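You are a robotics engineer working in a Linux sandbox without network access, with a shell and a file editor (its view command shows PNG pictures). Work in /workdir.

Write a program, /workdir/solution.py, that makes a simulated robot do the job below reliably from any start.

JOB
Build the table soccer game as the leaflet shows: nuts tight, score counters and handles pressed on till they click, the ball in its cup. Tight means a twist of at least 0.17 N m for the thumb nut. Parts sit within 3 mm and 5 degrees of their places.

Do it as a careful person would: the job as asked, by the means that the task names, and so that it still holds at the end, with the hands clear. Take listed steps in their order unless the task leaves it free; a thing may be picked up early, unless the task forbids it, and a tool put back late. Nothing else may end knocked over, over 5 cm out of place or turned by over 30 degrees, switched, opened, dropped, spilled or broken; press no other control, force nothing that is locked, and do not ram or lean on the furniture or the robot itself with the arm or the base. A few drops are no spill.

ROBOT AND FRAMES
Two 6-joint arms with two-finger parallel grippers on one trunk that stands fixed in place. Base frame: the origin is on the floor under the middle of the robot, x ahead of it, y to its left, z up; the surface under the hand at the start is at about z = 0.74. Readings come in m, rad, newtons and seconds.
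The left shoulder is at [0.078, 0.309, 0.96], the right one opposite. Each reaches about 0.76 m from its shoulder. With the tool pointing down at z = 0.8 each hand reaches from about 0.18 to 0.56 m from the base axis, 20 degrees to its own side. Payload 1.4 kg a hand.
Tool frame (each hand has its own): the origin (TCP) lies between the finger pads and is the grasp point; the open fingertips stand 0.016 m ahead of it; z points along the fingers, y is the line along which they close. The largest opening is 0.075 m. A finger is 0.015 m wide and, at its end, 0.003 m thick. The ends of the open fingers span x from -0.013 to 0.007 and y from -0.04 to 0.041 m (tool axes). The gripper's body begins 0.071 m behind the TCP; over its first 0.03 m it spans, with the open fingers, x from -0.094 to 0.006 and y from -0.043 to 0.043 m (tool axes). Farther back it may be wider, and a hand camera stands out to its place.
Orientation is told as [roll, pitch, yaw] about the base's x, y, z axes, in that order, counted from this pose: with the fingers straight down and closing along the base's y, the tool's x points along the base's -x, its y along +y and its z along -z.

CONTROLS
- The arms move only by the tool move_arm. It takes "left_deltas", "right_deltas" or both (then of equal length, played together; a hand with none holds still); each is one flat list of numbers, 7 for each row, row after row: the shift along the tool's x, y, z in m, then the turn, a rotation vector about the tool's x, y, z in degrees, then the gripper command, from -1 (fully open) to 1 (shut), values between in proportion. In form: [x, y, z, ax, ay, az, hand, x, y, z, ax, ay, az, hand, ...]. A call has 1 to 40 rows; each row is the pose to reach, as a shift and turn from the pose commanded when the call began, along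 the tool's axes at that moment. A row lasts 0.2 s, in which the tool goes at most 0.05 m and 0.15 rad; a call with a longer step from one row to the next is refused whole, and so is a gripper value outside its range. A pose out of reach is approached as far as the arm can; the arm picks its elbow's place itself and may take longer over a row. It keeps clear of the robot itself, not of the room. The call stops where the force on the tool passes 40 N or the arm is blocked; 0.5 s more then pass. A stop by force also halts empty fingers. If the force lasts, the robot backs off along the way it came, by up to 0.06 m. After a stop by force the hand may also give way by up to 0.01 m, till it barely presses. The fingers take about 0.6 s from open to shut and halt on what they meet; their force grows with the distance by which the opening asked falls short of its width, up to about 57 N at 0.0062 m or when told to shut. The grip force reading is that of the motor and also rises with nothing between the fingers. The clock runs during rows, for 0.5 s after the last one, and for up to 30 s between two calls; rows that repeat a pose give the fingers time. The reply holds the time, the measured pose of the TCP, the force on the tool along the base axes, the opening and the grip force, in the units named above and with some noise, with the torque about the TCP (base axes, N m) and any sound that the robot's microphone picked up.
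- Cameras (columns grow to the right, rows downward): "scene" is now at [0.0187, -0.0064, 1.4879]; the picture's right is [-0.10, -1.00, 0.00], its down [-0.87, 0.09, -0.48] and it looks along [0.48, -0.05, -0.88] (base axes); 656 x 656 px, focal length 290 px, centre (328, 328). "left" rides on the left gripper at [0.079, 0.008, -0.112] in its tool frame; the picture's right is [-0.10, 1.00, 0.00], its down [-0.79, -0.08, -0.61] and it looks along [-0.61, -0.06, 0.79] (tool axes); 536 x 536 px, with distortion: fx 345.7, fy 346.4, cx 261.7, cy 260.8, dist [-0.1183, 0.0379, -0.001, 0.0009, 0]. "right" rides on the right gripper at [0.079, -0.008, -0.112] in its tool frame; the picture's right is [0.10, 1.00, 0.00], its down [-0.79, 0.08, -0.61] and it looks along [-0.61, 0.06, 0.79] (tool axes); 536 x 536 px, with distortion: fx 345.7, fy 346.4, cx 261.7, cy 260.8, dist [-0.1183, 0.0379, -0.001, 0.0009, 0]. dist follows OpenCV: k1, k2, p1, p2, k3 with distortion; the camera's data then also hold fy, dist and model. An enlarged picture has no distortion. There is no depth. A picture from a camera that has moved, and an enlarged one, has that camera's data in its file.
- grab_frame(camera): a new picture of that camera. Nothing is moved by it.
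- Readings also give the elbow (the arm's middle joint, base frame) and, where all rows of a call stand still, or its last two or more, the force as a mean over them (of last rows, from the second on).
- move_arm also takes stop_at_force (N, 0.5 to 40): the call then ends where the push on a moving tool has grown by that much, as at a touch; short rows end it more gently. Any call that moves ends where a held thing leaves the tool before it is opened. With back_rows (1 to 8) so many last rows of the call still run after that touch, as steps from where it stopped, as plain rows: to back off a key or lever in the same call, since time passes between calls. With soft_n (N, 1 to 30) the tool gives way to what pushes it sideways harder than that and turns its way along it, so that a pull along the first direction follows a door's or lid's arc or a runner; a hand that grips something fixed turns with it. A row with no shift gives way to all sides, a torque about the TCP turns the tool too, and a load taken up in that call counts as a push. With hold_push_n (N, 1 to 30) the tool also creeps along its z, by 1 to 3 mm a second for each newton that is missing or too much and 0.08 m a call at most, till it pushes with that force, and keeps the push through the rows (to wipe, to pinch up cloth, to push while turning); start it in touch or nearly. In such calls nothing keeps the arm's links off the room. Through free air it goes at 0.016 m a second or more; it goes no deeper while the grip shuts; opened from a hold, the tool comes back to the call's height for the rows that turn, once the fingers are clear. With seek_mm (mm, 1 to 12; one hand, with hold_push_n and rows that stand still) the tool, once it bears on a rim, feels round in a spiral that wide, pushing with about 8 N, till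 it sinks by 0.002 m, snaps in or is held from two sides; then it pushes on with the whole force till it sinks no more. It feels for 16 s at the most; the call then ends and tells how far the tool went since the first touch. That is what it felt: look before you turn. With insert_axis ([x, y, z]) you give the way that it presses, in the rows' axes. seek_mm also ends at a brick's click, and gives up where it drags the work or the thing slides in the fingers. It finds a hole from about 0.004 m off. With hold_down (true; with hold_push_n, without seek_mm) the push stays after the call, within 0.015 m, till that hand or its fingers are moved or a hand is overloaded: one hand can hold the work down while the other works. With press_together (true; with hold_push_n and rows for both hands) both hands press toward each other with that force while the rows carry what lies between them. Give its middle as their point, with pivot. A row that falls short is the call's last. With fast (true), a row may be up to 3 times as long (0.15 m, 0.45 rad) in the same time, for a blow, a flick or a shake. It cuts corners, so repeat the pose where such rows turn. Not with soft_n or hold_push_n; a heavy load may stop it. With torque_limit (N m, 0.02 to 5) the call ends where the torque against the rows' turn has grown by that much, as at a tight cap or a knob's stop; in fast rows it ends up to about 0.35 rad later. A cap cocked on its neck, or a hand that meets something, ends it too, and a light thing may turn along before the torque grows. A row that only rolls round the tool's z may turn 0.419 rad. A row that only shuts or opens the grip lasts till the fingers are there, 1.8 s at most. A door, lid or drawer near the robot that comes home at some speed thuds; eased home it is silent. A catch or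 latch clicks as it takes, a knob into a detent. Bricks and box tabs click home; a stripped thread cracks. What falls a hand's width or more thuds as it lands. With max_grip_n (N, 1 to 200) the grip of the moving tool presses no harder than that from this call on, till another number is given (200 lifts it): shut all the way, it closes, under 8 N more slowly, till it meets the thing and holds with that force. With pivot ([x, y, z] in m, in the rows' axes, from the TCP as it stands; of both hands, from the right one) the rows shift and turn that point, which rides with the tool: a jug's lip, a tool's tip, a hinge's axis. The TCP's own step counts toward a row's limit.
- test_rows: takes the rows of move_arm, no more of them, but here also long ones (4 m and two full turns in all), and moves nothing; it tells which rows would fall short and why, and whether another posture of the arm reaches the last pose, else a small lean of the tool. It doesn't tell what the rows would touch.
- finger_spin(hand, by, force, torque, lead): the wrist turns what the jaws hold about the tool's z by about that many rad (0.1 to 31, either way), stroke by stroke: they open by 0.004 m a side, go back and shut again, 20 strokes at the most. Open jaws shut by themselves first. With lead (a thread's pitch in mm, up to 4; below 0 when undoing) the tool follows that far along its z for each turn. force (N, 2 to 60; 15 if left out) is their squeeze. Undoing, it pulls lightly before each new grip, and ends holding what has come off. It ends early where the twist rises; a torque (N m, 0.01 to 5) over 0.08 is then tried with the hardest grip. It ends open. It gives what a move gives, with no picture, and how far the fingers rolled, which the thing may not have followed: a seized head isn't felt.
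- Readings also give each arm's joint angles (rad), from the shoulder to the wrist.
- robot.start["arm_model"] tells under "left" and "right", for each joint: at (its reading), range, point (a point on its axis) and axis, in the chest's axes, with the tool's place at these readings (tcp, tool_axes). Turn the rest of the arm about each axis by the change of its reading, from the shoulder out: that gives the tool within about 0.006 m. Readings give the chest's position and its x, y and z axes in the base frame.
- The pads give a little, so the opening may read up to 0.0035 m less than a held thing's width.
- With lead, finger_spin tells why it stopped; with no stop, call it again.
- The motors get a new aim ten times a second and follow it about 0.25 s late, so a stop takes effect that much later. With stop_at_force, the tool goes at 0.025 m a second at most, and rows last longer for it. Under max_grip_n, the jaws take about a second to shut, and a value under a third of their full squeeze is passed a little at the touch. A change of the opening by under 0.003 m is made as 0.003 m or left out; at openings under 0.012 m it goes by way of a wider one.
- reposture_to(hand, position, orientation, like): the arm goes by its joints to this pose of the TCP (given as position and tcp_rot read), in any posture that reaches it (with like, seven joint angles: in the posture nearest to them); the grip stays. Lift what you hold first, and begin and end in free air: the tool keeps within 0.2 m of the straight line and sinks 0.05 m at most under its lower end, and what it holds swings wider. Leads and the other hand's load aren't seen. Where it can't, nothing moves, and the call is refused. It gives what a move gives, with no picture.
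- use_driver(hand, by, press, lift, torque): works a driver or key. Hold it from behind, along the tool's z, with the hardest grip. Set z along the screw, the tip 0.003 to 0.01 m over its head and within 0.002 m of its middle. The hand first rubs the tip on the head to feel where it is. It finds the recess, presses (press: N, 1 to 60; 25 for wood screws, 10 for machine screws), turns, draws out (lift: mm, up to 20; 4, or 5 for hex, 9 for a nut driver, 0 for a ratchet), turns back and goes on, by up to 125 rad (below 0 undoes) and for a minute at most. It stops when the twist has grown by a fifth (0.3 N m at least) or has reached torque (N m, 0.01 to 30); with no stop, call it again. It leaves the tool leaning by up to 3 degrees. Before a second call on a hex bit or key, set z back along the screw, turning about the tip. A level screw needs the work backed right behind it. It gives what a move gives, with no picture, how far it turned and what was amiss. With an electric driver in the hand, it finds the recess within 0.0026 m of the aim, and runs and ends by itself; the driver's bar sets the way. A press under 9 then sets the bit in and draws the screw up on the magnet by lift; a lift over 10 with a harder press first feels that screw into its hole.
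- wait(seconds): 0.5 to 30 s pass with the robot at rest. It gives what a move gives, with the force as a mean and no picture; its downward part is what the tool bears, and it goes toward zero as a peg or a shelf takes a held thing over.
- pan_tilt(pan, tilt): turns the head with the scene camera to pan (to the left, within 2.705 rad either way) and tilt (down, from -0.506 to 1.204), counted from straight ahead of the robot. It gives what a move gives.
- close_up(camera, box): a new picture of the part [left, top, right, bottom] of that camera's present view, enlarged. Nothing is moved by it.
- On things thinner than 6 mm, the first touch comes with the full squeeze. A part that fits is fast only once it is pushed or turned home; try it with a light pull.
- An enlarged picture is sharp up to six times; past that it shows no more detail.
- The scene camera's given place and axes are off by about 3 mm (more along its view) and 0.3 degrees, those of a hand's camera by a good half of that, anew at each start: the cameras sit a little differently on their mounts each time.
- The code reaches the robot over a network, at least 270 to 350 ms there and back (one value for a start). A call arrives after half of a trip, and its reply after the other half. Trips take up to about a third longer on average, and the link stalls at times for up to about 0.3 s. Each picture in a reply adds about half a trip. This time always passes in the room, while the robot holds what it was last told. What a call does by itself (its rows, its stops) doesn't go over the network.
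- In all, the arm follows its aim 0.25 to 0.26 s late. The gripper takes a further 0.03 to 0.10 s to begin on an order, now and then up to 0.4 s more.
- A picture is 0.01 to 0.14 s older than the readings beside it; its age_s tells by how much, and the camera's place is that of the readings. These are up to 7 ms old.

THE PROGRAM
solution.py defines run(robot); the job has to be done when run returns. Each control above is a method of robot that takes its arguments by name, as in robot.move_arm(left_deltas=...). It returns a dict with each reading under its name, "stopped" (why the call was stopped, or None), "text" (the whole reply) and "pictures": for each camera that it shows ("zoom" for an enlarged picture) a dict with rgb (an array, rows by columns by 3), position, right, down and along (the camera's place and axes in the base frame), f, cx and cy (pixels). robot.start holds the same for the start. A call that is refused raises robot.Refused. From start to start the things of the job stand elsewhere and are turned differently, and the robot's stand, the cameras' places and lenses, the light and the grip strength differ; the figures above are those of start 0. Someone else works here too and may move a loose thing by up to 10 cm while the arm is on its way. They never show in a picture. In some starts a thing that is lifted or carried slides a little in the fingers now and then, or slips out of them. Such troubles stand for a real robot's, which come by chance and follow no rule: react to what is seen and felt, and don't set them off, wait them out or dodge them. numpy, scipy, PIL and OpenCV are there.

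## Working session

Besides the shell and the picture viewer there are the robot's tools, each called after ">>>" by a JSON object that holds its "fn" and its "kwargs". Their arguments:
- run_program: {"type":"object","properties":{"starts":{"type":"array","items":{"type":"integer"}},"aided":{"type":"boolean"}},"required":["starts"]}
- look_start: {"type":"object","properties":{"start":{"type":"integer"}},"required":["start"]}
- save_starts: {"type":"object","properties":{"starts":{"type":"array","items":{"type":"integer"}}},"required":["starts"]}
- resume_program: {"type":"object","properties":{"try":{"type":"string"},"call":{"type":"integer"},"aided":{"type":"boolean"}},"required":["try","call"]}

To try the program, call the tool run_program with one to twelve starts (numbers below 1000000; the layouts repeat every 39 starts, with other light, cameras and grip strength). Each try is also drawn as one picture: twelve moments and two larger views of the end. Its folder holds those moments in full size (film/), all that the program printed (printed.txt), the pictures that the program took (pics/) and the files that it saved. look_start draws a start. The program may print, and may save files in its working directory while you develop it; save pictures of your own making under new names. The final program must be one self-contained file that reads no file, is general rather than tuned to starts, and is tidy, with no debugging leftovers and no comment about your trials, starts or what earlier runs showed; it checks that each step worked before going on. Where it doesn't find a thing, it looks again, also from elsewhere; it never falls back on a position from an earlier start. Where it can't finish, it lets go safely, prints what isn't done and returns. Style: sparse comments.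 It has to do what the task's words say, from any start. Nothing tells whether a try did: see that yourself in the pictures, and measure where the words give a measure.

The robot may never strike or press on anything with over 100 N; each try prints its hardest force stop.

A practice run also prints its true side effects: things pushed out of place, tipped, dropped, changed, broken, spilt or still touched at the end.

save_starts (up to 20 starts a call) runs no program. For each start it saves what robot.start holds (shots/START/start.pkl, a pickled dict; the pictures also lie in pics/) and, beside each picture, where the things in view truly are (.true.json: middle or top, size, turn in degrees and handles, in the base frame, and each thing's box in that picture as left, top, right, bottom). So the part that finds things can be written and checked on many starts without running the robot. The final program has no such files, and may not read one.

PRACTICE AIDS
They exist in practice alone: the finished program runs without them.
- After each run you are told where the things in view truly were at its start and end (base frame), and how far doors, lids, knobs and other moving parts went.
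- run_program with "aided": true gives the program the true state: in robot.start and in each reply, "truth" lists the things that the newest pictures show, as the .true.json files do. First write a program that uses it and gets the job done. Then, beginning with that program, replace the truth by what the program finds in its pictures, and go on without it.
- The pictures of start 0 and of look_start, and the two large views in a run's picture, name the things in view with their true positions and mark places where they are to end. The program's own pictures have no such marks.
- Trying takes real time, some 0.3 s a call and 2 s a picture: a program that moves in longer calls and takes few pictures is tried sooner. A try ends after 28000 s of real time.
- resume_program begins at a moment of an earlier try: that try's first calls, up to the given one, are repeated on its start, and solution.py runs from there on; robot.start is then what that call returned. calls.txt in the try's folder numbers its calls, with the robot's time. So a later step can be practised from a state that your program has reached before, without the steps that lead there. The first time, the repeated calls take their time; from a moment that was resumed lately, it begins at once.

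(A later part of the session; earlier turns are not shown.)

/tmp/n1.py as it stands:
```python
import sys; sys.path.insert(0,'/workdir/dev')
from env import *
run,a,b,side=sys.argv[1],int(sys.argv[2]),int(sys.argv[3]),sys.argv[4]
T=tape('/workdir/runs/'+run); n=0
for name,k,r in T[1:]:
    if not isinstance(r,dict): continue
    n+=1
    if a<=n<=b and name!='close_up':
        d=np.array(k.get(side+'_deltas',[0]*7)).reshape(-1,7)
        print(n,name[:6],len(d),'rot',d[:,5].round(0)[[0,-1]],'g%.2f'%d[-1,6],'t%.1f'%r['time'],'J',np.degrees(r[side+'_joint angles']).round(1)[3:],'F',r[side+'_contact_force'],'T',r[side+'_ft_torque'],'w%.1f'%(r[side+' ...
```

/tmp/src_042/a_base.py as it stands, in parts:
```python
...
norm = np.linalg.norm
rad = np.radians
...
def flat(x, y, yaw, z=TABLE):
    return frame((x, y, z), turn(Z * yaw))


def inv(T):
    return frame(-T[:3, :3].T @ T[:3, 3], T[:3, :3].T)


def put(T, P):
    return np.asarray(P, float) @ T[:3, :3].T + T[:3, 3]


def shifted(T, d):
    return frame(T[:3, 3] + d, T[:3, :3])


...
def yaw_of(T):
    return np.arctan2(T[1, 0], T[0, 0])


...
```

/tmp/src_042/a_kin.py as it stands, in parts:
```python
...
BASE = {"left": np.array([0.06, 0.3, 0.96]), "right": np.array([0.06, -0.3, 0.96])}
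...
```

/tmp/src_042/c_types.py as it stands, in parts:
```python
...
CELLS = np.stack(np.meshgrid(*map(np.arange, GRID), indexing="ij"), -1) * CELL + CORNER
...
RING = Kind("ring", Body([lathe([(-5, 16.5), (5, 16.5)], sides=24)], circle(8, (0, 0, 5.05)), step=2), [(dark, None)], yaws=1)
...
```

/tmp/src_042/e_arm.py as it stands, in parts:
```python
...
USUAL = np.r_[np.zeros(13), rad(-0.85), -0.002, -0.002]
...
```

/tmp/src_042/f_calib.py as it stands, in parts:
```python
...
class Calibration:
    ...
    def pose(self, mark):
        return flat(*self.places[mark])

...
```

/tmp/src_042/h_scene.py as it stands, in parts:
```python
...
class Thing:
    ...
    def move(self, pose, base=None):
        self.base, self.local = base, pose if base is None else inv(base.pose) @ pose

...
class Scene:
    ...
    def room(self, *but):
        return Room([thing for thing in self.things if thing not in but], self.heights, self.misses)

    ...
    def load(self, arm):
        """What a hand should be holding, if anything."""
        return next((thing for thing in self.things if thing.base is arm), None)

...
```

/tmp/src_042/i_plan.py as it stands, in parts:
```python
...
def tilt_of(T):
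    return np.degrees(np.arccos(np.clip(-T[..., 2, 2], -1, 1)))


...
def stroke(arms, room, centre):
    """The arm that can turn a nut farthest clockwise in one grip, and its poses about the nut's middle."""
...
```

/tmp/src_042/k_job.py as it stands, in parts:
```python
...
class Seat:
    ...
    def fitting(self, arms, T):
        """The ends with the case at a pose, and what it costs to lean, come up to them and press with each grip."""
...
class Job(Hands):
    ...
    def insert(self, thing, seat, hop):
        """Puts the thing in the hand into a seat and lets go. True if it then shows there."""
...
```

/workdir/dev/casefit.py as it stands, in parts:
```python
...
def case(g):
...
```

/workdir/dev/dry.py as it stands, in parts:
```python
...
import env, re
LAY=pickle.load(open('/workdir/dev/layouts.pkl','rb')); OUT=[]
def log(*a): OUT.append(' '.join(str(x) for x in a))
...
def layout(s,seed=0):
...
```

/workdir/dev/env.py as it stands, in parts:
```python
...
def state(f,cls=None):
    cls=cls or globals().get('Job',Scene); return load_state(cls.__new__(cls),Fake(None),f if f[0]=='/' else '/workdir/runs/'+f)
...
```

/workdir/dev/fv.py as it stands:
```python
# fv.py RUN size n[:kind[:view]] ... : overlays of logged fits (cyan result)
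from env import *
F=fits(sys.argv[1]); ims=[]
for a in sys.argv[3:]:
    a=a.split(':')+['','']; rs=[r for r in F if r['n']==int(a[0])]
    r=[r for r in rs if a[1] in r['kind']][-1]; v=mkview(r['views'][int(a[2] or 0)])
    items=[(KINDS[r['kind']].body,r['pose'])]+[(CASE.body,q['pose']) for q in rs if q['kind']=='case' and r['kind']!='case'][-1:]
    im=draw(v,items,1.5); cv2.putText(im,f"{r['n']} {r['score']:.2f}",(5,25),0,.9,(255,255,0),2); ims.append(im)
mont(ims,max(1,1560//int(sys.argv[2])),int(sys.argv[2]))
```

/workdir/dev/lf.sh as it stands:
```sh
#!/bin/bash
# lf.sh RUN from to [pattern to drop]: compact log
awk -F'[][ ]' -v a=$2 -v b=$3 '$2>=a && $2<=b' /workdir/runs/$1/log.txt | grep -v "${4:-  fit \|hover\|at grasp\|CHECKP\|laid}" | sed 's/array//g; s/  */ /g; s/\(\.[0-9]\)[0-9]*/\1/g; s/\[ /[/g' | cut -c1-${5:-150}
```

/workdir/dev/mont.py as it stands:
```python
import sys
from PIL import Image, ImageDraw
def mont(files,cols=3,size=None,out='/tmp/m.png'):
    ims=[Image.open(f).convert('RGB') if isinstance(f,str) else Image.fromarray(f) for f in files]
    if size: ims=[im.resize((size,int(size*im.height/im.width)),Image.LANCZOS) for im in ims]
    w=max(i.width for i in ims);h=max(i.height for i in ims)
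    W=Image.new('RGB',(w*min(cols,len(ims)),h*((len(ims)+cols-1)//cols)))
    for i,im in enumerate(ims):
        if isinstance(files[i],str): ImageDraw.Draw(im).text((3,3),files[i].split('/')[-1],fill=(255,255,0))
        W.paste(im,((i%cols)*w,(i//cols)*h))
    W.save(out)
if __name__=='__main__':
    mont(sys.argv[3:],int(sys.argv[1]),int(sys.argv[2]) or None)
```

View /tmp/m.png

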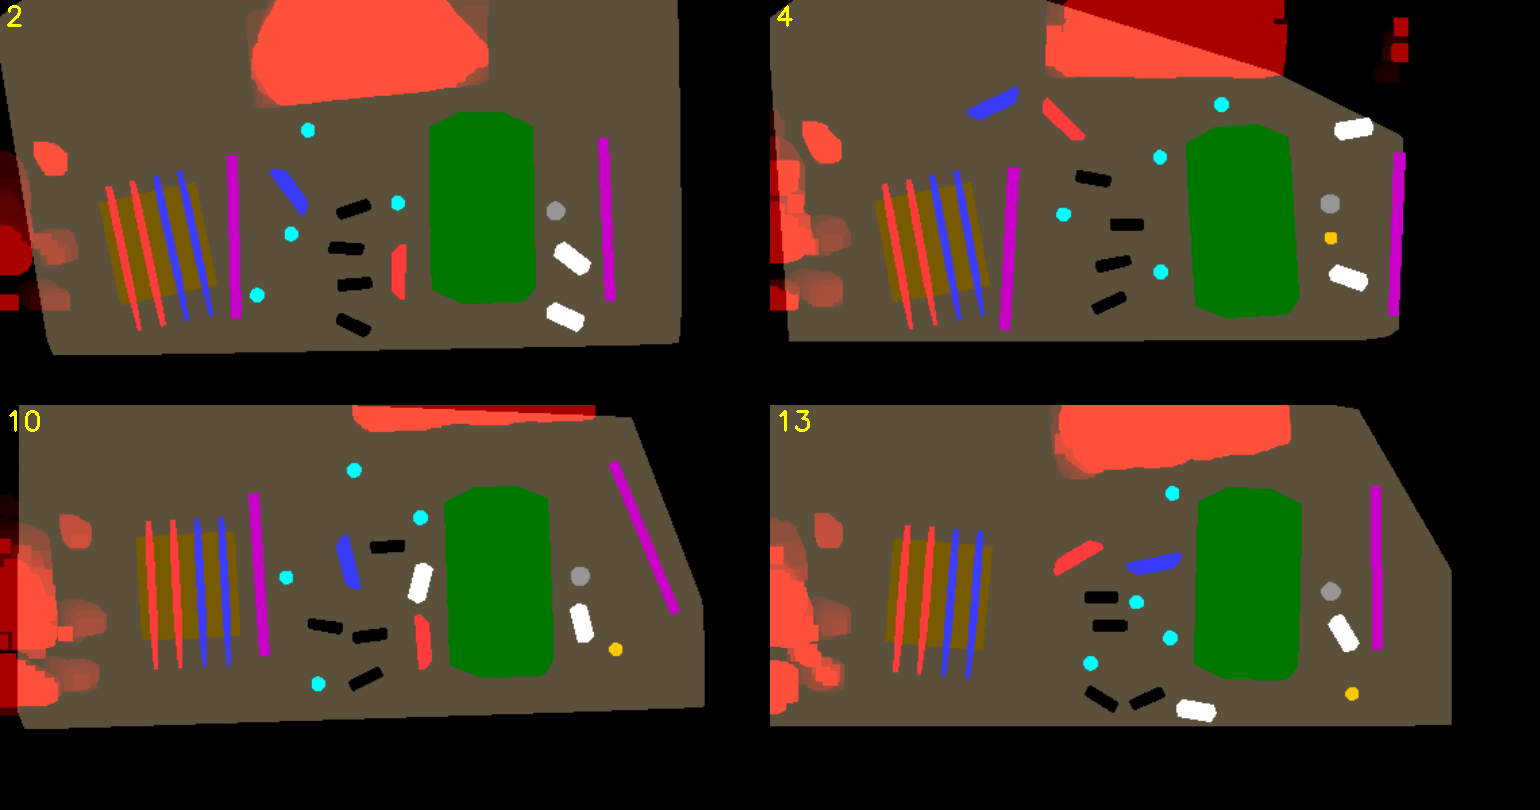

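```bash
cd /workdir/dev; echo "--17 ball"; ./lf.sh 042_start17 1700 1900 "hover\|at grasp\|CHECKP\|laid\|  fit " 150 | cut -c1-130 | head -50
```

```text
--17 ball
[1707 3454s] case off [-0.8 0.4 0. 0. 0. 0.6]
[1707 3454s] route ball 2 hops 4.5 right 9320 checks [250. 135.] tilts 7.0 7.0
[1716 3478s] width 21.1 22.0 [-0.3 0.0 0.2 0.1 -0.2 -0.2]
[1723 3500s] route ball 1 hops 2.3 left 724 checks [314.1 -131.9] tilts 0.0 0.0
[1732 3526s] width 20.9 22.0 [0.1 0.0 0.9 -0.1 0.0 -0.3]
[1739 3542s] peck 0 sunk -29.3 track [3.7 0.5 25.5] off [-0.9 -3.0 29.3 -1.2 0.9 0.0]
[1742 3547s] peck 0 sunk -29.4 track [1.5 -2. 24.7 ] off [-1.4 -3.2 29.3 -1.1 1.1 -0.0]
[1745 3552s] peck 0 sunk -29.3 track [2.0 -2.5 25.0] off [-2.0 -3.1 29.2 -1.3 1.1 0.0]
[1748 3558s] peck 2 sunk -29.1 track [2.1 -2.4 27.3] off [-2.2 -3.0 29.1 -1.4 1.1 0.1]
[1751 3564s] peck 2 sunk -29.1 track [2.5 -2.6 29.1] off [-2.4 -2.9 29.1 -1.5 1.1 0.2]
[1754 3570s] peck 2 sunk -29.0 track [2.4 -2.6 29.0] off [-2.5 -2.9 28.9 -1.6 1.6 0.1]
[1757 3576s] peck 2 sunk -29.1 track [2.2 -2.1 29.1] off [-2.7 -3.0 29.0 -1.7 1.6 -0.0]
[1760 3582s] peck 2 sunk -28.9 track [3.8 -2.7 29.1] off [-2.7 -2.9 28.9 -1.8 2.1 0.0]
[1763 3587s] peck 2 sunk -28.9 track [2.1 -3.4 29.1] off [-2.8 -3.0 28.8 -1.7 2.1 -0.3]
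[1766 3593s] peck 2 sunk -28.9 track [2.6 -1.5 29.2] off [-3.1 -2.8 28.9 -1.7 2.2 0.3]
[1769 3599s] peck 2 sunk -28.6 track [3.8 -4.2 29. ] off [-3.0 -2.9 28.6 -1.9 3.1 -0.2]
[1772 3605s] peck 2 sunk -28.7 track [0.8 -2.6 28.8] off [-3.2 -3. 28.6 -1.9 2.6 -0.4]
[1775 3611s] peck 2 sunk -28.6 track [4.3 -2.1 28.7] off [-3.2 -2.9 28.5 -2.1 3.2 -0.2]
[1778 3617s] peck 2 sunk -28.5 track [2.2 -5.2 28.6] off [-3.3 -2.9 28.5 -2.0 3.9 -0.2]
[1781 3623s] peck 2 sunk -28.5 track [1.0 -1.3 28.7] off [-3.6 -2.7 28.5 -2.1 3.3 -0.0]
[1784 3629s] peck 2 sunk -28.2 track [5.1 -4.2 28.5] off [-3.5 -2.8 28.2 -2.1 4.4 -0.0]
[1787 3635s] peck 2 sunk -28.4 track [0.5 -4.2 28.3] off [-3.5 -3.1 28.4 -2.0 4.5 -0.7 ]
[1790 3640s] TROUBLE it did not go in
[1801 3664s] route ball 1 hops 3.5 left 3434 checks [313.5 -133.2] tilts 0.0 0.0
[1809 3685s] width 21.1 22.0 [0.6 -0.6 1.5 0.2 0.5 -0.2]
[1816 3702s] peck 0 sunk -1.5 track [0.4 1.6 -0.4] off [1.5 0.2 1.4 -0.2 -0.5 -0.2]
[1819 3707s] peck 2 sunk -1.7 track [-1.7 -0.0 0.9] off [2.1 0.0 1.6 0.1 -0.3 -0.4]
[1822 3712s] peck 2 sunk -3.2 track [-1.0 -2.3 2.5] off [-0.2 -0.5 3.2 0.3 0.4 -0.3]
[1825 3716s] peck 2 sunk -3.3 track [-0.3 -2.2 3.0] off [-0.2 -0.6 3.3 0.2 0.3 -0.2]
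[1828 3721s] peck 2 sunk -3.3 track [-1.0 -1.3 3.2] off [-0.2 -0.6 3.2 0.2 0.2 -0.1]
[1831 3726s] peck 2 sunk -2.7 track [-0.6 1.7 2.6] off [3.3 -0.9 2.7 0.0 -0.1 -0.1]
[1834 3731s] peck 2 sunk -1.9 track [-1.9 -0.6 2.0] off [1.9 -0.5 1.9 0.2 -0.1 0.0]
[1837 3736s] peck 2 sunk -0.8 track [-0.1 -1.0 0.7] off [-1.2 -0.2 0.8 0.2 0.4 0.0]
[1837 3736s] slide 0.8 [-1.2 -0.2 0.8 0.2 0.4 0.0]
[1842 3741s] seated ball [-0.2 0.3 -0.2 -1.4 0.6 1.0] 0.9
[1842 3741s] DONE ball
[1849 3756s] END []
```

```bash
cd /workdir/dev; for s in 2 4 7 9 10 11 12 13 14 17; do echo "== $s: $(grep -c . ../runs/042_start$s/log.txt)"; grep "DONE\|TROUBLE\|GAVE" ../runs/042_start$s/log.txt | sed 's/\[\([0-9]*\) \([0-9]*\)s\] DONE \(.\{1,3\}\).*/\2:\3/; s/\[\([0-9]*\) \([0-9]*\)s\] TROUBLE /\n   !\1 /' | tr '\n' ' ' | cut -c1-700; echo; done
```

```text
== 2: 1020
208:goa 355:goa 413:red 467:red 574:blu 699:blu 746:sid 872:sid 1104:thu 1343:thu 1638:thu 1986:thu 2104:red 2251:blu 2641:han 2806:han 3037:han 3194:han 3426:bal 

== 4: 866
237:goa     !184 it cannot be brought to its place     !210 it cannot be brought to its place     !236 it cannot be brought to its place     !263 it cannot be brought to its place     !295 it cannot be brought to its place     !320 it cannot be brought to its place     !344 it cannot be brought to its place     !370 it cannot be brought to its place     !415 it cannot be brought to its place [415 903s] GAVE UP the goal could not be fitted  961:red 1030:red 1140:blu 1258:blu 1308:sid 1470:sid 1693:thu 1980:thu 2381:thu     !1159 the way for the case could not be cleared     !1164 the way for the case could not be cleared     !1166 the way for the case could not be cleared     !1168 the way fo

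== 7: 1083
208:goa 411:goa 466:red 519:red 628:blu 737:blu 784:sid 877:sid 1288:thu 1505:thu 1769:thu 2172:thu 2292:red 2496:blu 2665:han 2948:han 3111:han 3391:han 3554:bal 

== 9: 1126
252:goa 422:goa 482:red 542:red 656:blu 785:blu 831:sid 891:sid 1129:thu 1370:thu 1653:thu 2085:thu 2211:red 2633:blu 2867:han 3036:han 3202:han 3523:han 3701:bal 

== 10: 1405
202:goa 387:goa 438:red 492:red 603:blu 721:blu 777:sid 828:sid 1053:thu 1280:thu 1594:thu 1981:thu 2097:blu 2782:red 2954:han     !1412 it did not click 3427:han     !1637 it did not go in     !1714 it did not go in     !1788 it did not go in     !1912 it cannot be brought to its place     !2116 it cannot be pressed     !2169 a handle was not found 

== 11: 1001
219:goa 375:goa 428:red 474:red 584:blu 697:blu 741:sid 796:sid 1009:thu 1240:thu 1535:thu 1858:thu 1970:red 2237:blu 2412:han 2567:han 2744:han 3041:han 3219:bal 

== 12: 1588
206:goa 398:goa 457:red 507:red 615:blu 727:blu     !342 the side rail was dropped 816:sid 865:sid 1120:thu 1405:thu 1662:thu 2043:thu 2193:blu 2308:red     !1252 it did not go in     !1326 it did not go in     !1397 it did not go in     !1490 it did not go in     !1564 it did not go in     !1739 it did not go in     !1915 it did not go in     !2090 it did not go in 4899:han 

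== 13: 1745
197:goa 322:goa 377:red 431:red 540:blu 650:blu 697:sid 895:sid 1116:thu 1437:thu     !1078 it does not get tight 2109:thu 2522:thu 2675:blu 2996:red     !1637 it did not go in     !1706 it did not go in     !1790 it did not go in     !1917 it did not go in 3932:han 4153:han 4343:han     !2268 it did not go in     !2340 it did not go in     !2427 it did not go in     !2520 it did not go in 

== 14: 1055
196:goa 364:goa 428:red 481:red 589:blu     !291 it did not go in 834:blu     !385 the side rail was dropped 960:sid 1060:sid 1280:thu 1528:thu 1780:thu 2101:thu 2226:blu 2342:red 2749:han 2918:han 3140:han 3430:han 3601:bal 

== 17: 1154
198:goa 307:goa 362:red 414:red 519:blu 625:blu 670:sid 751:sid 978:thu 1293:thu     !812 the case is not where it was 1661:thu 1916:thu 2082:blu 2552:red 2725:han 2895:han 3192:han 3396:han     !1790 it did not go in 3741:bal 
```

```bash
cd /workdir/dev; python3 /tmp/n1.py 042_start17 1733 1746 left | cut -c1-200; python3 fv.py 042_start17 520 1736:ball:1 1739:ball:1 1739:ball:0 1816:ball:1 1828:ball:0 1837:ball:0
```

```text
1733 move_a 40 rot [-0. 74.] g1.00 t3534.7 J [  51.4   69.    89.8 -101.7] F [-2.4, 6.0, -1.8] T [-0.03, 0.0, 0.05] w20.9 16.2  
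1734 move_a 12 rot [2. 3.] g1.00 t3537.8 J [  55.1   61.6   90.  -104.7] F [0.2, -1.0, 6.5] T [0.01, 0.01, 0.03] w20.9 15.8  
1737 move_a 14 rot [ 1. -1.] g1.00 t3542.4 J [  57.    59.8   91.3 -104.2] F [-2.6, 2.9, 8.5] T [0.0, 0.04, -0.03] w20.9 16.3  
1740 move_a 15 rot [1. 0.] g1.00 t3547.3 J [  57.1   59.4   91.2 -104.3] F [-2.7, 2.9, 14.8] T [-0.01, 0.04, -0.03] w20.9 16.1  
1743 move_a 17 rot [ 1. -0.] g1.00 t3552.5 J [  56.7   59.5   91.3 -104.1] F [-5.3, 4.1, 19.2] T [0.01, 0.02, 0.03] w20.9 16.0  
1746 move_a 20 rot [0. 0.] g1.00 t3558.3 J [  56.7   59.3   91.3 -103.9] F [-6.9, 8.8, 26.3] T [-0.02, 0.01, 0.01] w20.9 15.7  
```

View /tmp/m.png

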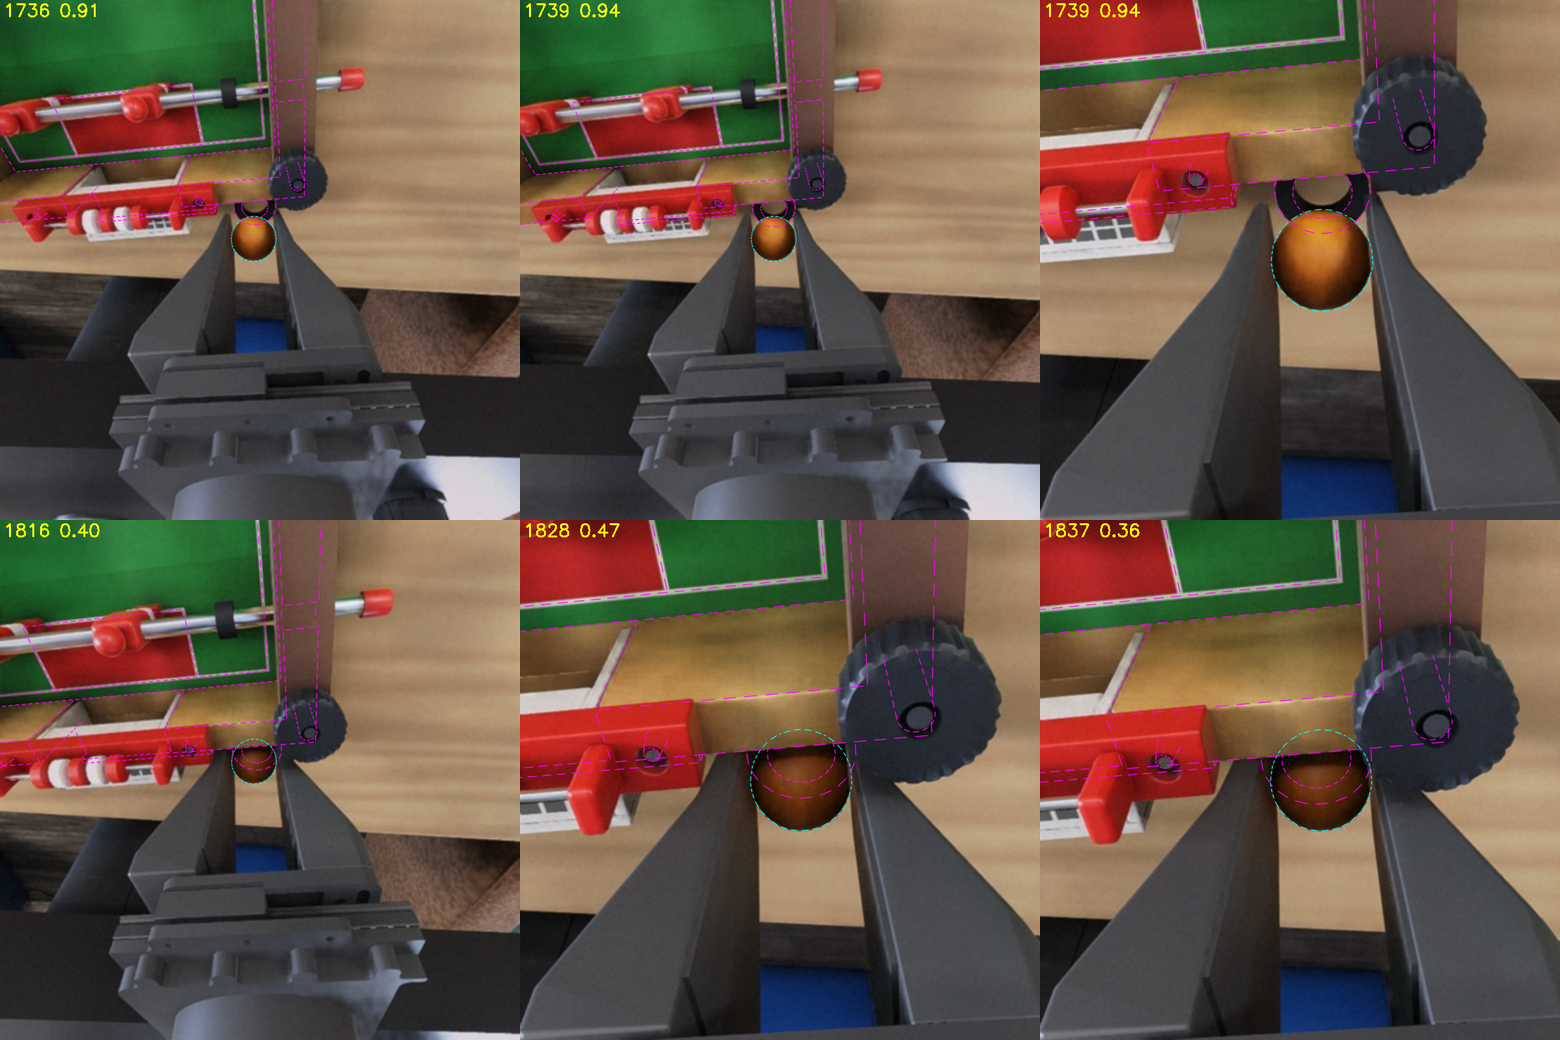

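```bash
cd /workdir/dev; P="hover\|at grasp\|CHECKP\|laid\|  fit \|  press\|offer"; echo "--17 counter"; ./lf.sh 042_start17 1030 1260 "$P" 125 | grep -v "peck 0" | head -44; 
```

```text
--17 counter
[1039 2063s] peck 7 sunk 4.7 track [0.4 -0.3 -5.0] off [0.4 -0.4 2.2 0.2 -0.2 0.0]
[1039 2063s] slide 2.3 [0.4 -0.4 2.2 0.2 -0.2 0.0]
[1047 2075s] heard snap
[1053 2082s] seated blue score counter [0.2 -0.8 0.7 -0.1 -0.8 -0.0] 0.9
[1053 2082s] DONE blue score counter
[1053 2082s] stand red score counter 36.2 [455. -50.] 0 [137.5 0. ]
[1053 2082s] route handle 1 hops 3.4 right 6 checks [295. -435.] tilts 0.0 0.0
[1061 2110s] width 19.4 20.0 [-0.7 0.2 0.8 -0.0 -0.1 -0.0]
[1068 2129s] route ball 1 hops 5.4 right 414 checks [355. -465.] tilts 28.0 28.0
[1076 2150s] width 20.7 22.0 [0.2 -1.3 1.4 0.3 0.2 0.2]
[1083 2174s] route handle 1 hops 4.4 left 6 checks [325. 180.] tilts 0.0 0.0
[1092 2197s] width 19.2 20.0 [0.1 0.4 -0.2 0.1 -0.0 -0.0]
[1098 2208s] route handle 1 hops 3.9 right 12 checks [415. -420.] tilts 0.0 0.0
[1107 2235s] width 19.2 20.0 [0.4 0.0 0.3 -0.1 0.1 -0.0]
[1114 2254s] route case 1 hops 2.9 right 36 checks [455. -50.] tilts 15.0 15.0
[1123 2279s] width 15.6 15.0 [1.2 0.5 -0.3 -0.1 0.3 -0.2 ]
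[1146 2313s] case off [0.8 -3.3 0. 0. 0. -0.2]
[1146 2313s] route red score counter 3 hops 12.2 left 24 checks [295. 270.] tilts 0.0 0.0
[1155 2338s] width 22.5 23.7 [1.5 -0.3 0.6 0.3 0.4 -0.1]
[1161 2351s] route red score counter 2 hops 10.2 left 18 checks [295. 285.] tilts 30.0 33.0
[1171 2374s] width 3.6 70.8 [-1.1 -2.2 -1.7 0.5 -0.0 -0.4]
[1180 2388s] found red score counter [262.8 261.2 746.9 ] 94 0.4
[1180 2388s] route red score counter 2 hops 10.2 left 18 checks [295. 285.] tilts 30.0 33.0
[1190 2410s] width 0.0 70.8 [-1.8 -1.3 -0.5 0.1 0.2 -0.7]
[1197 2422s] found red score counter [232.6 241.0 746.9 ] 101 0.4
[1197 2422s] route red score counter 3 hops 13.0 left 118 checks [460. 180.] tilts 22.0 22.0
[1205 2441s] width 22.5 23.7 [0.6 0.6 0.3 -0.1 0.0 -0.2]
[1211 2454s] route red score counter 2 hops 10.2 left 18 checks [295. 330.] tilts 30.0 33.0
[1223 2483s] width 71.1 70.8 [-1.2 0.2 -0.9 -0.4 -0.2 0.0]
[1229 2497s] route red score counter 1 hops 2.2 left 6 checks [311.8 -52.7] tilts 0.0 0.0
[1237 2519s] width 13.1 13.8 [0.0 0.8 -0.4 -0.3 -0.3 -0.1]
[1246 2535s] peck 7 sunk 4.8 track [0.5 -0.5 -4.9] off [-0.4 -1.1 2.2 0.1 -0.2 -0.1]
[1246 2535s] slide 2.2 [-0.4 -1.1 2.2 0.1 -0.2 -0.1]
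[1253 2546s] heard snap
[1259 2552s] seated red score counter [-0.1 -0.8 0.5 -0.6 0.8 -0. ] 0.9
[1259 2552s] DONE red score counter
[1259 2552s] route handle 2 hops 4.6 right 54 checks [265. 75.] tilts 15.0 15.0
[1259 2552s] route handle 2 hops 4.5 right 12 checks [265. 150.] tilts 7.0 7.0
[1259 2552s] route handle 1 hops 2.2 left 8 checks [353.9 94.6] tilts 7.0 7.0
[1259 2552s] route handle 2 hops 4.4 right 12 checks [265. 135.] tilts 7.0 7.0
```

```bash
cd /workdir/dev; P="hover\|at grasp\|CHECKP\|laid\|  fit \|  press\|offer"; echo "--14 rod"; ./lf.sh 042_start14 225 300 "$P" 125 | head -30;  echo "--7"; ./lf.sh 042_start7 1505 1530 "hover\|  fit" 200 | head -30
```

```text
--14 rod
[226 504s] width 10.4 10.0 [0.1 0.6 0.2 -0.0 0.2 0.0]
[232 517s] peck 0 sunk -0.8 track [-0.8 2.3 -1.3] off [-3.4 3.9 7.7 0.6 0.3 -0.4]
[235 522s] peck 0 sunk -2.1 track [-0.5 2.1 -0.0] off [0.4 4.1 9.0 0.2 -0.4 -0.0]
[238 528s] peck 8 sunk 7.2 track [-0.5 -0.7 -6.7] off [-0.5 1.4 -0.2 -0.2 -0. -0.0]
[238 528s] slide -0.2 [-0.5 1.4 -0.2 -0.2 -0. -0.0]
[243 534s] seated blue defense rod [-0.0 2.0 0.1 -0.0 -1.9 0.2] 0.7
[243 534s] route blue defense rod 1 hops 2.6 right 4 checks [460.3 -155.4] tilts 2.0 0.0
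[252 561s] width 10.4 10.0 [0.2 0.8 0.9 -0.0 -0.1 0.2 ]
[259 577s] peck 0 sunk -1.5 track [-1.1 -0.9 -1.1] off [1.6 0.7 8.5 0.4 -0.5 0.1]
[262 583s] peck 8 sunk 7.7 track [-0.5 0.4 -7.6] off [0.7 -0.6 -0.7 0.0 0.2 0.0]
[262 583s] slide -0.7 [0.7 -0.6 -0.7 0.0 0.2 0.0]
[267 589s] seated blue defense rod [0.3 -0.4 -0.5 -0.4 1.3 -0.0] 0.8
[267 589s] DONE blue defense rod
[267 589s] route blue attack rod 2 hops 7.8 left 8 checks [331.8 -200.7] tilts 15.0 15.0
[276 614s] width 10.4 10.0 [-0.5 0.6 0.2 0.0 0.2 0.0]
[282 626s] peck 0 sunk -3.3 track [-1.4 0.7 1.1] off [-4.8 2.5 10.3 0.5 0.2 -0.7 ]
[285 631s] peck 0 sunk 1.8 track [-0.4 2.0 -3.5] off [0.6 4.4 5.2 0.5 0.1 0.0]
[288 638s] peck 8 sunk 2.4 track [2.5 -4.6 -4.9] off [1.2 -8.6 4.6 -6.7 -1.7 0.4]
[291 643s] TROUBLE it did not go in
--7
[1505 3025s] poke left 40 [0. -0.0 -0.7]
[1509 3034s] poke right 40 [-0.8 -0.7 1.1]
[1510 3036s] press 1 [(([0.2 , 0.2 , -0.1]), [-0.6, -0.3, 0.8]), (([-1.7, 0.5, 0.6]), [-0.4, 0.9, 0.1])]
[1511 3037s] press 2 [(([-0.4, -0.7, -0.2]), [-0.1, 0.3, 0.0]), (([-1.0, 1.3, 1.2]), [0.0, -0.3, 0.0])]
[1512 3039s] press 4 [(([-0.7, -2.8, 1.0]), [0.1, 1.5, 0.5]), (([0.4, 4.1, 2.4 ]), [-0.8, -0.2, 0.0])]
[1513 3040s] press 6 [(([0.3, -3.3, -0.0]), [-0.3, 5.4, 1.9]), (([-0.8, 7.8, 3.3]), [1.1, -0.6, 0.4])]
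[1514 3042s] press 9 [(([1.3, -4.2, -1.6]), [1.0, 9.9, 0.3]), (([-0.7, 8.4, 3.4]), [-0.5, -7.5, 1.0])]
[1515 3043s] press 12 [(([0.2 , -4.4, -2.4 ]), [1.0, 11.5, 0.2]), (([-0.6, 8.6, 3.3]), [-0.2, -10.1, 1.5])]
[1516 3045s] press 15 [(([-0.2, -4.6, -3.3 ]), [0.0, 13.2, 0.0]), (([-0.6, 8.6, 3.3]), [-1.2, -12.8, 1.4])]
[1517 3046s] press 18 [(([-0.4, -4.8, -3.5]), [-0.6, 16.3, 0.2]), (([-2.1, 9.5, 3.7]), [-0.6, -14.8, 0.1])]
[1518 3048s] heard snap
[1518 3048s] press 21 [(([-0.5 , -5.0, -3.2]), [-0.2, 19.5, 0.2]), (([-0.8, 10.2, 4.1]), [-1.8, -18.6, 0.5])]
[1524 3056s] STOPPED move_arm stopped in row 3 (right hand): the arm was blocked; the commanded pose is now the measured one
```

```bash
cd /workdir/dev; python3 /tmp/n1.py 042_start7 1519 1530 right | cut -c1-200; python3 /tmp/n1.py 042_start14 280 293 left | cut -c1-200;  ./lf.sh 042_start14 289 345 "hover\|  fit\|at gr" 125 | head -24; python3 fv.py 042_start14 520 282:rod:1 285:rod:1 288:rod:1
```

```text
1519 move_a 6 rot [-1. -4.] g1.00 t3049.6 J [108.4  71.2  27.5 -55.2] F [0.7, -3.3, 0.2] T [0.06, 0.0, -0.04] w0.0 39.7  
1520 move_a 1 rot [0 0] g0.00 t3051.1 J [108.4  71.2  27.4 -55.2] F [-0.3, -2.1, -1.4] T [0.0, 0.02, 0.01] w0.0 39.6  
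1521 move_a 1 rot [0 0] g0.00 t3052.3 J [108.4  71.2  27.4 -55.2] F [-0.2, -2.1, 0.6] T [-0.01, 0.0, -0.02] w0.0 40.0  
1522 move_a 1 rot [0 0] g0.00 t3053.3 J [108.4  71.2  27.4 -55.2] F [-0.2, -2.4, 0.9] T [0.0, 0.01, -0.02] w0.0 39.9  
1523 move_a 1 rot [0 0] g0.00 t3055.2 J [108.4  71.2  27.4 -55.2] F [-0.7, -2.4, 1.1] T [0.01, -0.04, -0.02] w0.0 39.9  
1524 move_a 3 rot [-0. -0.] g1.00 t3056.5 J [107.4  72.5  27.9 -56.1] F [0.6, -0.4, -0.4] T [0.05, -0.02, -0.02] w0.0 40.6 stopped in row 3 ( 
1525 move_a 2 rot [0. 0.] g1.00 t3057.7 J [107.4  72.5  27.9 -56.1] F [0.8, 0.7, -0.3] T [-0.02, 0.02, 0.02] w0.0 39.6  
1526 move_a 1 rot [0. 0.] g1.00 t3058.8 J [107.4  72.5  27.9 -56.1] F [-0.4, 0.1, -0.3] T [-0.01, -0.02, 0.04] w0.0 40.0  
1527 move_a 5 rot [-0. -0.] g1.00 t3060.6 J [109.5  76.8  27.8 -56. ] F [1.7, -0.6, -1.9] T [-0.02, -0.06, 0.02] w0.0 39.4  
1528 move_a 1 rot [0 0] g0.00 t3065.1 J [109.6  76.8  27.8 -56. ] F [1.0, -0.7, -1.8] T [0.0, -0.04, -0.02] w0.0 40.0  
1529 move_a 4 rot [-0. -0.] g-1.00 t3066.9 J [110.5  84.   27.7 -56.1] F [2.3, -1.4, -1.6] T [0.03, 0.03, 0.01] w74.8 0.1  
1530 repost 1 rot [0 0] g0.00 t3067.9 J [110.5  84.   27.8 -56.1] F [0.0, 0.0, -0.3] T [-0.01, 0.04, -0.02] w74.8 0.1  
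280 move_a 14 rot [ 1. -0.] g1.00 t626.5 J [ 44.9  58.4  86.4 -11.8] F [-2.7, 3.4, 0.1] T [-0.04, -0.02, -0.05] w10.4 27.6  
283 move_a 14 rot [ 0. -1.] g1.00 t631.4 J [ 45.9  57.4  86.7 -11.8] F [-1.5, 1.2, 0.0] T [-0.01, 0.04, -0.03] w10.4 26.9  
286 move_a 21 rot [0. 0.] g1.00 t637.5 J [ 47.   54.4  86.6 -11.7] F [-0.1, -1.0, 2.4] T [-0.08, -0.05, -0.01] w10.4 27.6  
289 move_a 1 rot [0. 0.] g1.00 t639.8 J [ 47.   54.4  86.5 -11.7] F [-1.7, 2.7, -0.3] T [-0.1, -0.03, -0.06] w10.4 27.2  
290 move_a 1 rot [0. 0.] g1.00 t640.8 J [ 47.   54.4  86.5 -11.7] F [-0.8, 0.4, 1.2] T [-0.06, -0.02, -0.04] w10.4 26.8  
291 move_a 5 rot [0. 0.] g1.00 t642.6 J [ 47.2  56.   87.  -11.5] F [0.4, -1.6, -1.0] T [0.02, 0.06, -0.01] w10.4 27.6  
292 move_a 1 rot [0. 0.] g1.00 t643.7 J [ 47.4  56.2  86.9 -11.6] F [1.0, -1.2, -0.9] T [0.03, 0.0, 0.02] w10.4 27.2  
293 move_a 1 rot [0. 0.] g1.00 t644.7 J [ 47.4  56.2  87.  -11.5] F [-0.4, 1.7, -1.1] T [0.0, 0.04, 0.02] w10.4 27.5  
[291 643s] TROUBLE it did not go in
[296 654s] laid [-0.5 0.3 3.5 -0.3 0.1 0.4]
[302 667s] route blue attack rod 1 hops 3.2 right 20 checks [328.2 -198.7] tilts 0.0 0.0
[310 683s] offer blue attack rod [331.9 -3.2 746.1] -39 0.4 False
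[310 683s] found blue attack rod [331.9 -3.2 746.1] -39 0.4
[310 683s] tow blue attack rod left [343.0 -0.8 768.3] 15.0 [72.8 52.9 0. ]
[316 709s] towed [-4.2 0.3 1.9 -0.1 -0.8 -0.1]
[325 722s] offer blue attack rod [406.4 51.5 746.1] -38 0.4 False
[325 722s] found blue attack rod [406.4 51.5 746.1] -38 0.4
[325 722s] route blue attack rod 2 hops 8.8 right 8 checks [328.2 -198.7] tilts 8.0 7.0
[334 752s] width 4.8 6.0 [-0.0 0.6 0.7 0.0 -0.2 0.1]
[340 763s] peck 0 sunk -1.6 track [-1.6 -1.3 -0.7] off [8.6 -2.2 2.3 -0.4 0.0 0.6]
[343 768s] peck 0 sunk -2.4 track [-0.8 -0.2 -0.5] off [9.4 -0.1 0.7 -0.2 0.5 0.1]
```

View /tmp/m.png

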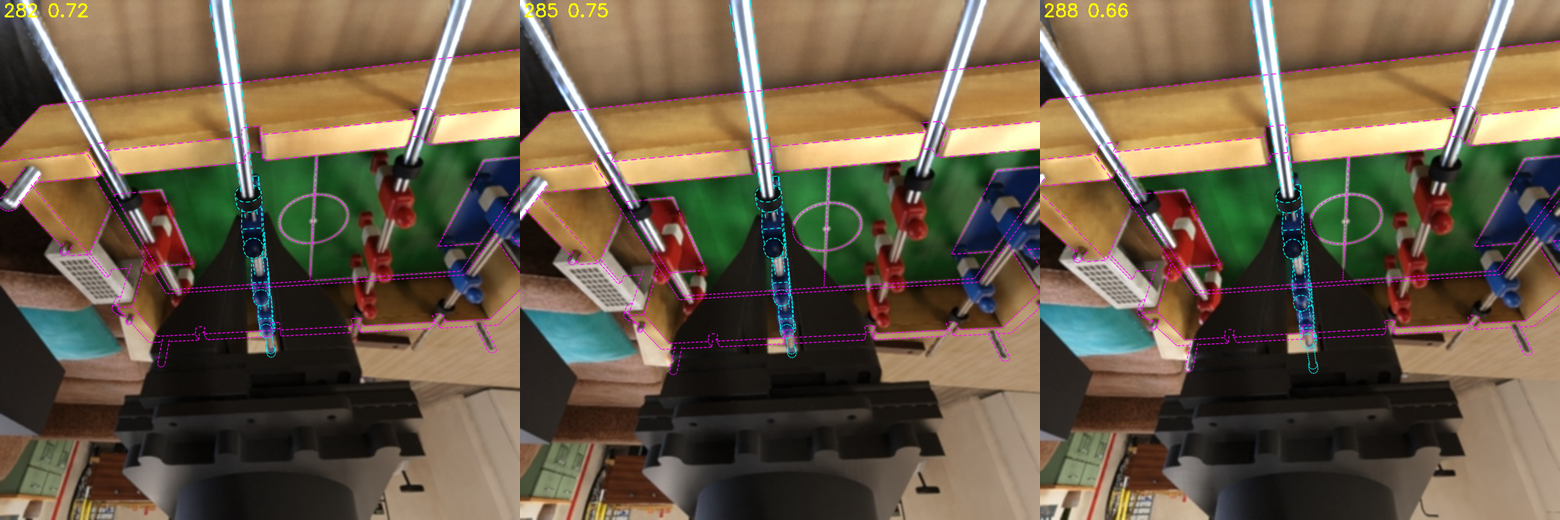

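```bash
cd /workdir/dev; cat > /tmp/v2.py <<'E'
import sys; sys.path.insert(0,'/workdir/dev')
from env import *
seen={}
for d in sorted(glob.glob('/workdir/runs/04[012]_start*')):
    f=sorted(glob.glob(d+'/state*.pkl')); s=int(d.split('start')[-1])
    if not f: continue
    try: S=state(f[0])
    except Exception as e: continue
    e=[CELLS[S.table[:,j].argmax(),j,0] for j in (160,260)]
    ring=[t for t in S.things if t.kind is RING]
    seen[s]=(np.round(np.array(e)*1000),(S.case.pose[:2,3]*1000).round(),round(np.degrees(yaw_of(S.case.pose))),[(put(inv(S.case.pose),t.pose[:3,3])[:2]*1000).round() for t in ring])
for s in sorted(seen): print(s,*seen[s])
LAY=pickle.load(open('/workdir/dev/layouts.pkl','rb'))
print([(s,round(t['centre'][0]*1000)) for s in LAY for t in LAY[s] if 'case' in t['name']])
print(sorted([(round(1000*norm(np.array(t['centre'][:2])-BASE['right'][:2])),s) for s in LAY for t in LAY[s] if 'goal' in t['name']])[-12:])
E
python3 /tmp/v2.py
```

```text
0 [250. 252.] [ 503. -199.] 0 [array([  -2., -171.])]
1 [250. 262.] [ 502. -124.] -1 [array([   2., -163.])]
2 [208. 202.] [ 464. -169.] 1 [array([  -9., -136.])]
3 [308. 312.] [ 522. -116.] -3 [array([  44., -161.])]
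4 [220. 220.] [ 439. -151.] 4 [array([  22., -165.])]
5 [200. 208.] [ 460. -147.] -4 [array([   1., -173.])]
6 [265. 268.] [ 523. -245.] 0 [array([  -1., -172.])]
7 [213. 208.] [ 460. -133.] 1 [array([   1., -172.])]
8 [150. 150.] [ 472. -150.] 2 []
9 [202. 205.] [ 469. -133.] 0 [array([ -15., -187.])]
10 [280. 272.] [ 522. -201.] 2 [array([   5., -150.])]
11 [213. 208.] [ 462. -138.] 1 [array([   0., -171.])]
12 [245. 245.] [ 479. -108.] -1 [array([  21., -159.])]
13 [255. 255.] [ 518. -162.] -1 [array([ -12., -154.])]
14 [202. 202.] [ 476. -134.] 0 [array([ -26., -184.])]
15 [262. 260.] [ 512. -155.] -178 [array([  6., 209.])]
16 [150. 150.] [534. -80.] 3 []
17 [222. 208.] [ 441. -178.] 2 [array([  27., -169.])]
[(0, 509), (1, 501), (2, 467), (3, 517), (4, 428), (5, 462), (6, 509), (7, 459), (8, 468), (9, 472), (10, 504), (11, 459), (12, 488), (13, 524), (14, 483), (15, 510), (16, 531), (17, 434), (18, 509), (19, 402), (20, 426), (21, 428), (22, 409), (23, 432), (24, 459), (25, 464), (26, 460)]
[(455, 22), (470, 8), (475, 12), (476, 15), (479, 21), (502, 26), (504, 10), (511, 15), (519, 3), (536, 9), (543, 4), (674, 3)]
```

```bash
cd /workdir/dev; grep -h "stand \|DONE\|TROUBLE\|GAVE\|STOPPED\|case off" ../runs/041_start3/log.txt | cut -c1-130 | head -40; ls ../runs/041_start3/film | head -20
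```

```text
[77 168s] TROUBLE test drop
[137 310s] TROUBLE it cannot be brought to its place
[139 314s] stand goal 1.4 [ 460. -130.] 15 [7.93 0.  ]
[167 372s] case off [ 0.61 -2.52  0.    0.    0.   -0.23]
[187 416s] TROUBLE it cannot be brought to its place
[189 423s] stand goal 1.9 [ 490. -100.] 15 [3.92 0.04]
[224 503s] case off [ 0.53  1.49  0.    0.    0.   -0.26]
[244 553s] TROUBLE it cannot be brought to its place
[246 558s] stand goal 2.0 [470. -80.] 33 [7.93 0.02]
[287 656s] case off [ 1.54 -3.11  0.    0.    0.    0.25]
[307 699s] TROUBLE it cannot be brought to its place
[309 706s] stand goal 1.2 [ 465. -120.] 33 [3.99 0.12]
[332 768s] case off [-3.48  1.18  0.    0.    0.    0.43]
[352 816s] TROUBLE it cannot be brought to its place
[354 821s] stand goal 1.9 [ 495. -100.] 36 [4.05 0.56]
[376 871s] case off [-1.67  1.48  0.    0.    0.   -0.12]
[397 925s] TROUBLE it cannot be brought to its place
[397 925s] GAVE UP the goal could not be fitted
[410 961s] TROUBLE test drop
[452 1070s] TROUBLE test drop
[466 1099s] stand red attack rod 1.7 [ 455. -100.] 21 [4.37 0.02]
[491 1152s] case off [ 0.53 -1.92  0.    0.    0.   -0.5 ]
[516 1203s] DONE red attack rod
[582 1392s] TROUBLE it did not go in
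[617 1471s] DONE red defense rod
[629 1504s] TROUBLE test drop
[692 1645s] DONE side rail
[692 1645s] TROUBLE it cannot be brought to its place
[697 1656s] stand side rail 1.1 [ 500. -140.] 21 [3.99 0.  ]
[720 1707s] case off [-1.24  2.41  0.    0.    0.    0.26]
[720 1707s] TROUBLE it cannot be brought to its place
[722 1710s] stand side rail 1.3 [ 465. -140.] 0 [8. 0.]
[749 1768s] case off [4.03 2.44 0.   0.   0.   0.27]
[749 1768s] TROUBLE it cannot be brought to its place
[751 1771s] stand side rail 1.8 [445. -90.] 0 [4.   0.02]
[787 1856s] case off [-2.21  0.21  0.    0.    0.   -0.15]
[787 1856s] TROUBLE it cannot be brought to its place
[789 1859s] stand side rail 1.1 [475. -50.] 0 [8.01 0.02]
[812 1910s] case off [-3.1   0.19  0.    0.    0.   -0.49]
[812 1910s] TROUBLE it cannot be brought to its place
00_0s.png
01_57s.png
02_115s.png
03_170s.png
04_285s.png
05_451s.png
06_706s.png
07_932s.png
08_1153s.png
09_1347s.png
10_1663s.png
11_1990s.png
```

```bash
cd /workdir/dev; cat > /tmp/v3.py <<'E'
import sys; sys.path.insert(0,'/workdir/dev')
from dry import *
S=layout(1)
for a in S.arms: a.errors=USUAL
for seat in (S.steps[0][1],S.steps[5][1],S.steps[3][0],S.steps[2][1]):
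    row=[]
    for phi in (0,10,20,30,45,60,90):
        lim=None
        for r in np.arange(.44,.7,.005):
            T=flat(0,0,rad(phi)); T=shifted(T,np.r_[BASE['right'][:2]+[r,0]-put(T,seat.local[:3,3])[:2],0])
            c=seat.fitting([S.right],T)[1].min()
            if c<5: lim=(int(r*1000),round(float(c),1))
        row.append((phi,lim))
    print(seat.name,row)
S.things=[S.case]
for r in np.arange(.48,.62,.01):
    seat=S.steps[4][2]; T=flat(0,0,0); T=shifted(T,np.r_[BASE['right'][:2]+[r,0]-put(T,seat.local[:3,3])[:2],0]); S.case.move(T)
    arm,p=stroke([S.right],S.room(),put(T,seat.local[:3,3]-Z*.006)); print(int(r*1000),arm and (len(p)*6,tilt_of(p[0]).round()),round(float(seat.fitting([S.right],T)[1].min()),1),end=' | ')
E
OMP_NUM_THREADS=1 python3 /tmp/v3.py
```

```text
goal [(0, (500, 0.6)), (10, (515, 1.1)), (20, (545, 2.0)), (30, (580, 2.5)), (45, (580, 2.6)), (60, (600, 2.6)), (90, (615, 2.6))]
blue score counter [(0, (505, 1.8)), (10, (515, 2.2)), (20, (535, 2.8)), (30, (550, 2.9)), (45, (520, 2.3)), (60, (525, 2.4)), (90, (530, 2.5))]
side rail [(0, (695, 2.7)), (10, (695, 2.8)), (20, (695, 3.0)), (30, (680, 3.3)), (45, (635, 3.2)), (60, (595, 4.6)), (90, (510, 2.6))]
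blue defense rod [(0, (505, 0.7)), (10, (520, 1.2)), (20, (550, 2.3)), (30, (590, 2.9)), (45, (630, 4.2)), (60, (665, 4.3)), (90, (690, 4.2))]
480 (234, np.float64(7.0)) 0.1 | 490 (234, np.float64(7.0)) 0.2 | 500 (198, np.float64(14.0)) 0.3 | 510 (138, np.float64(14.0)) 0.5 | 520 None 0.5 | 530 None 0.6 | 540 None 0.7 | 550 None 1.1 | 560 None 1.3 | 570 None 1.7 | 580 None 2.1 | 590 None 2.1 | 600 None 2.2 | 610 None 2.4 | 620 None inf | 
```

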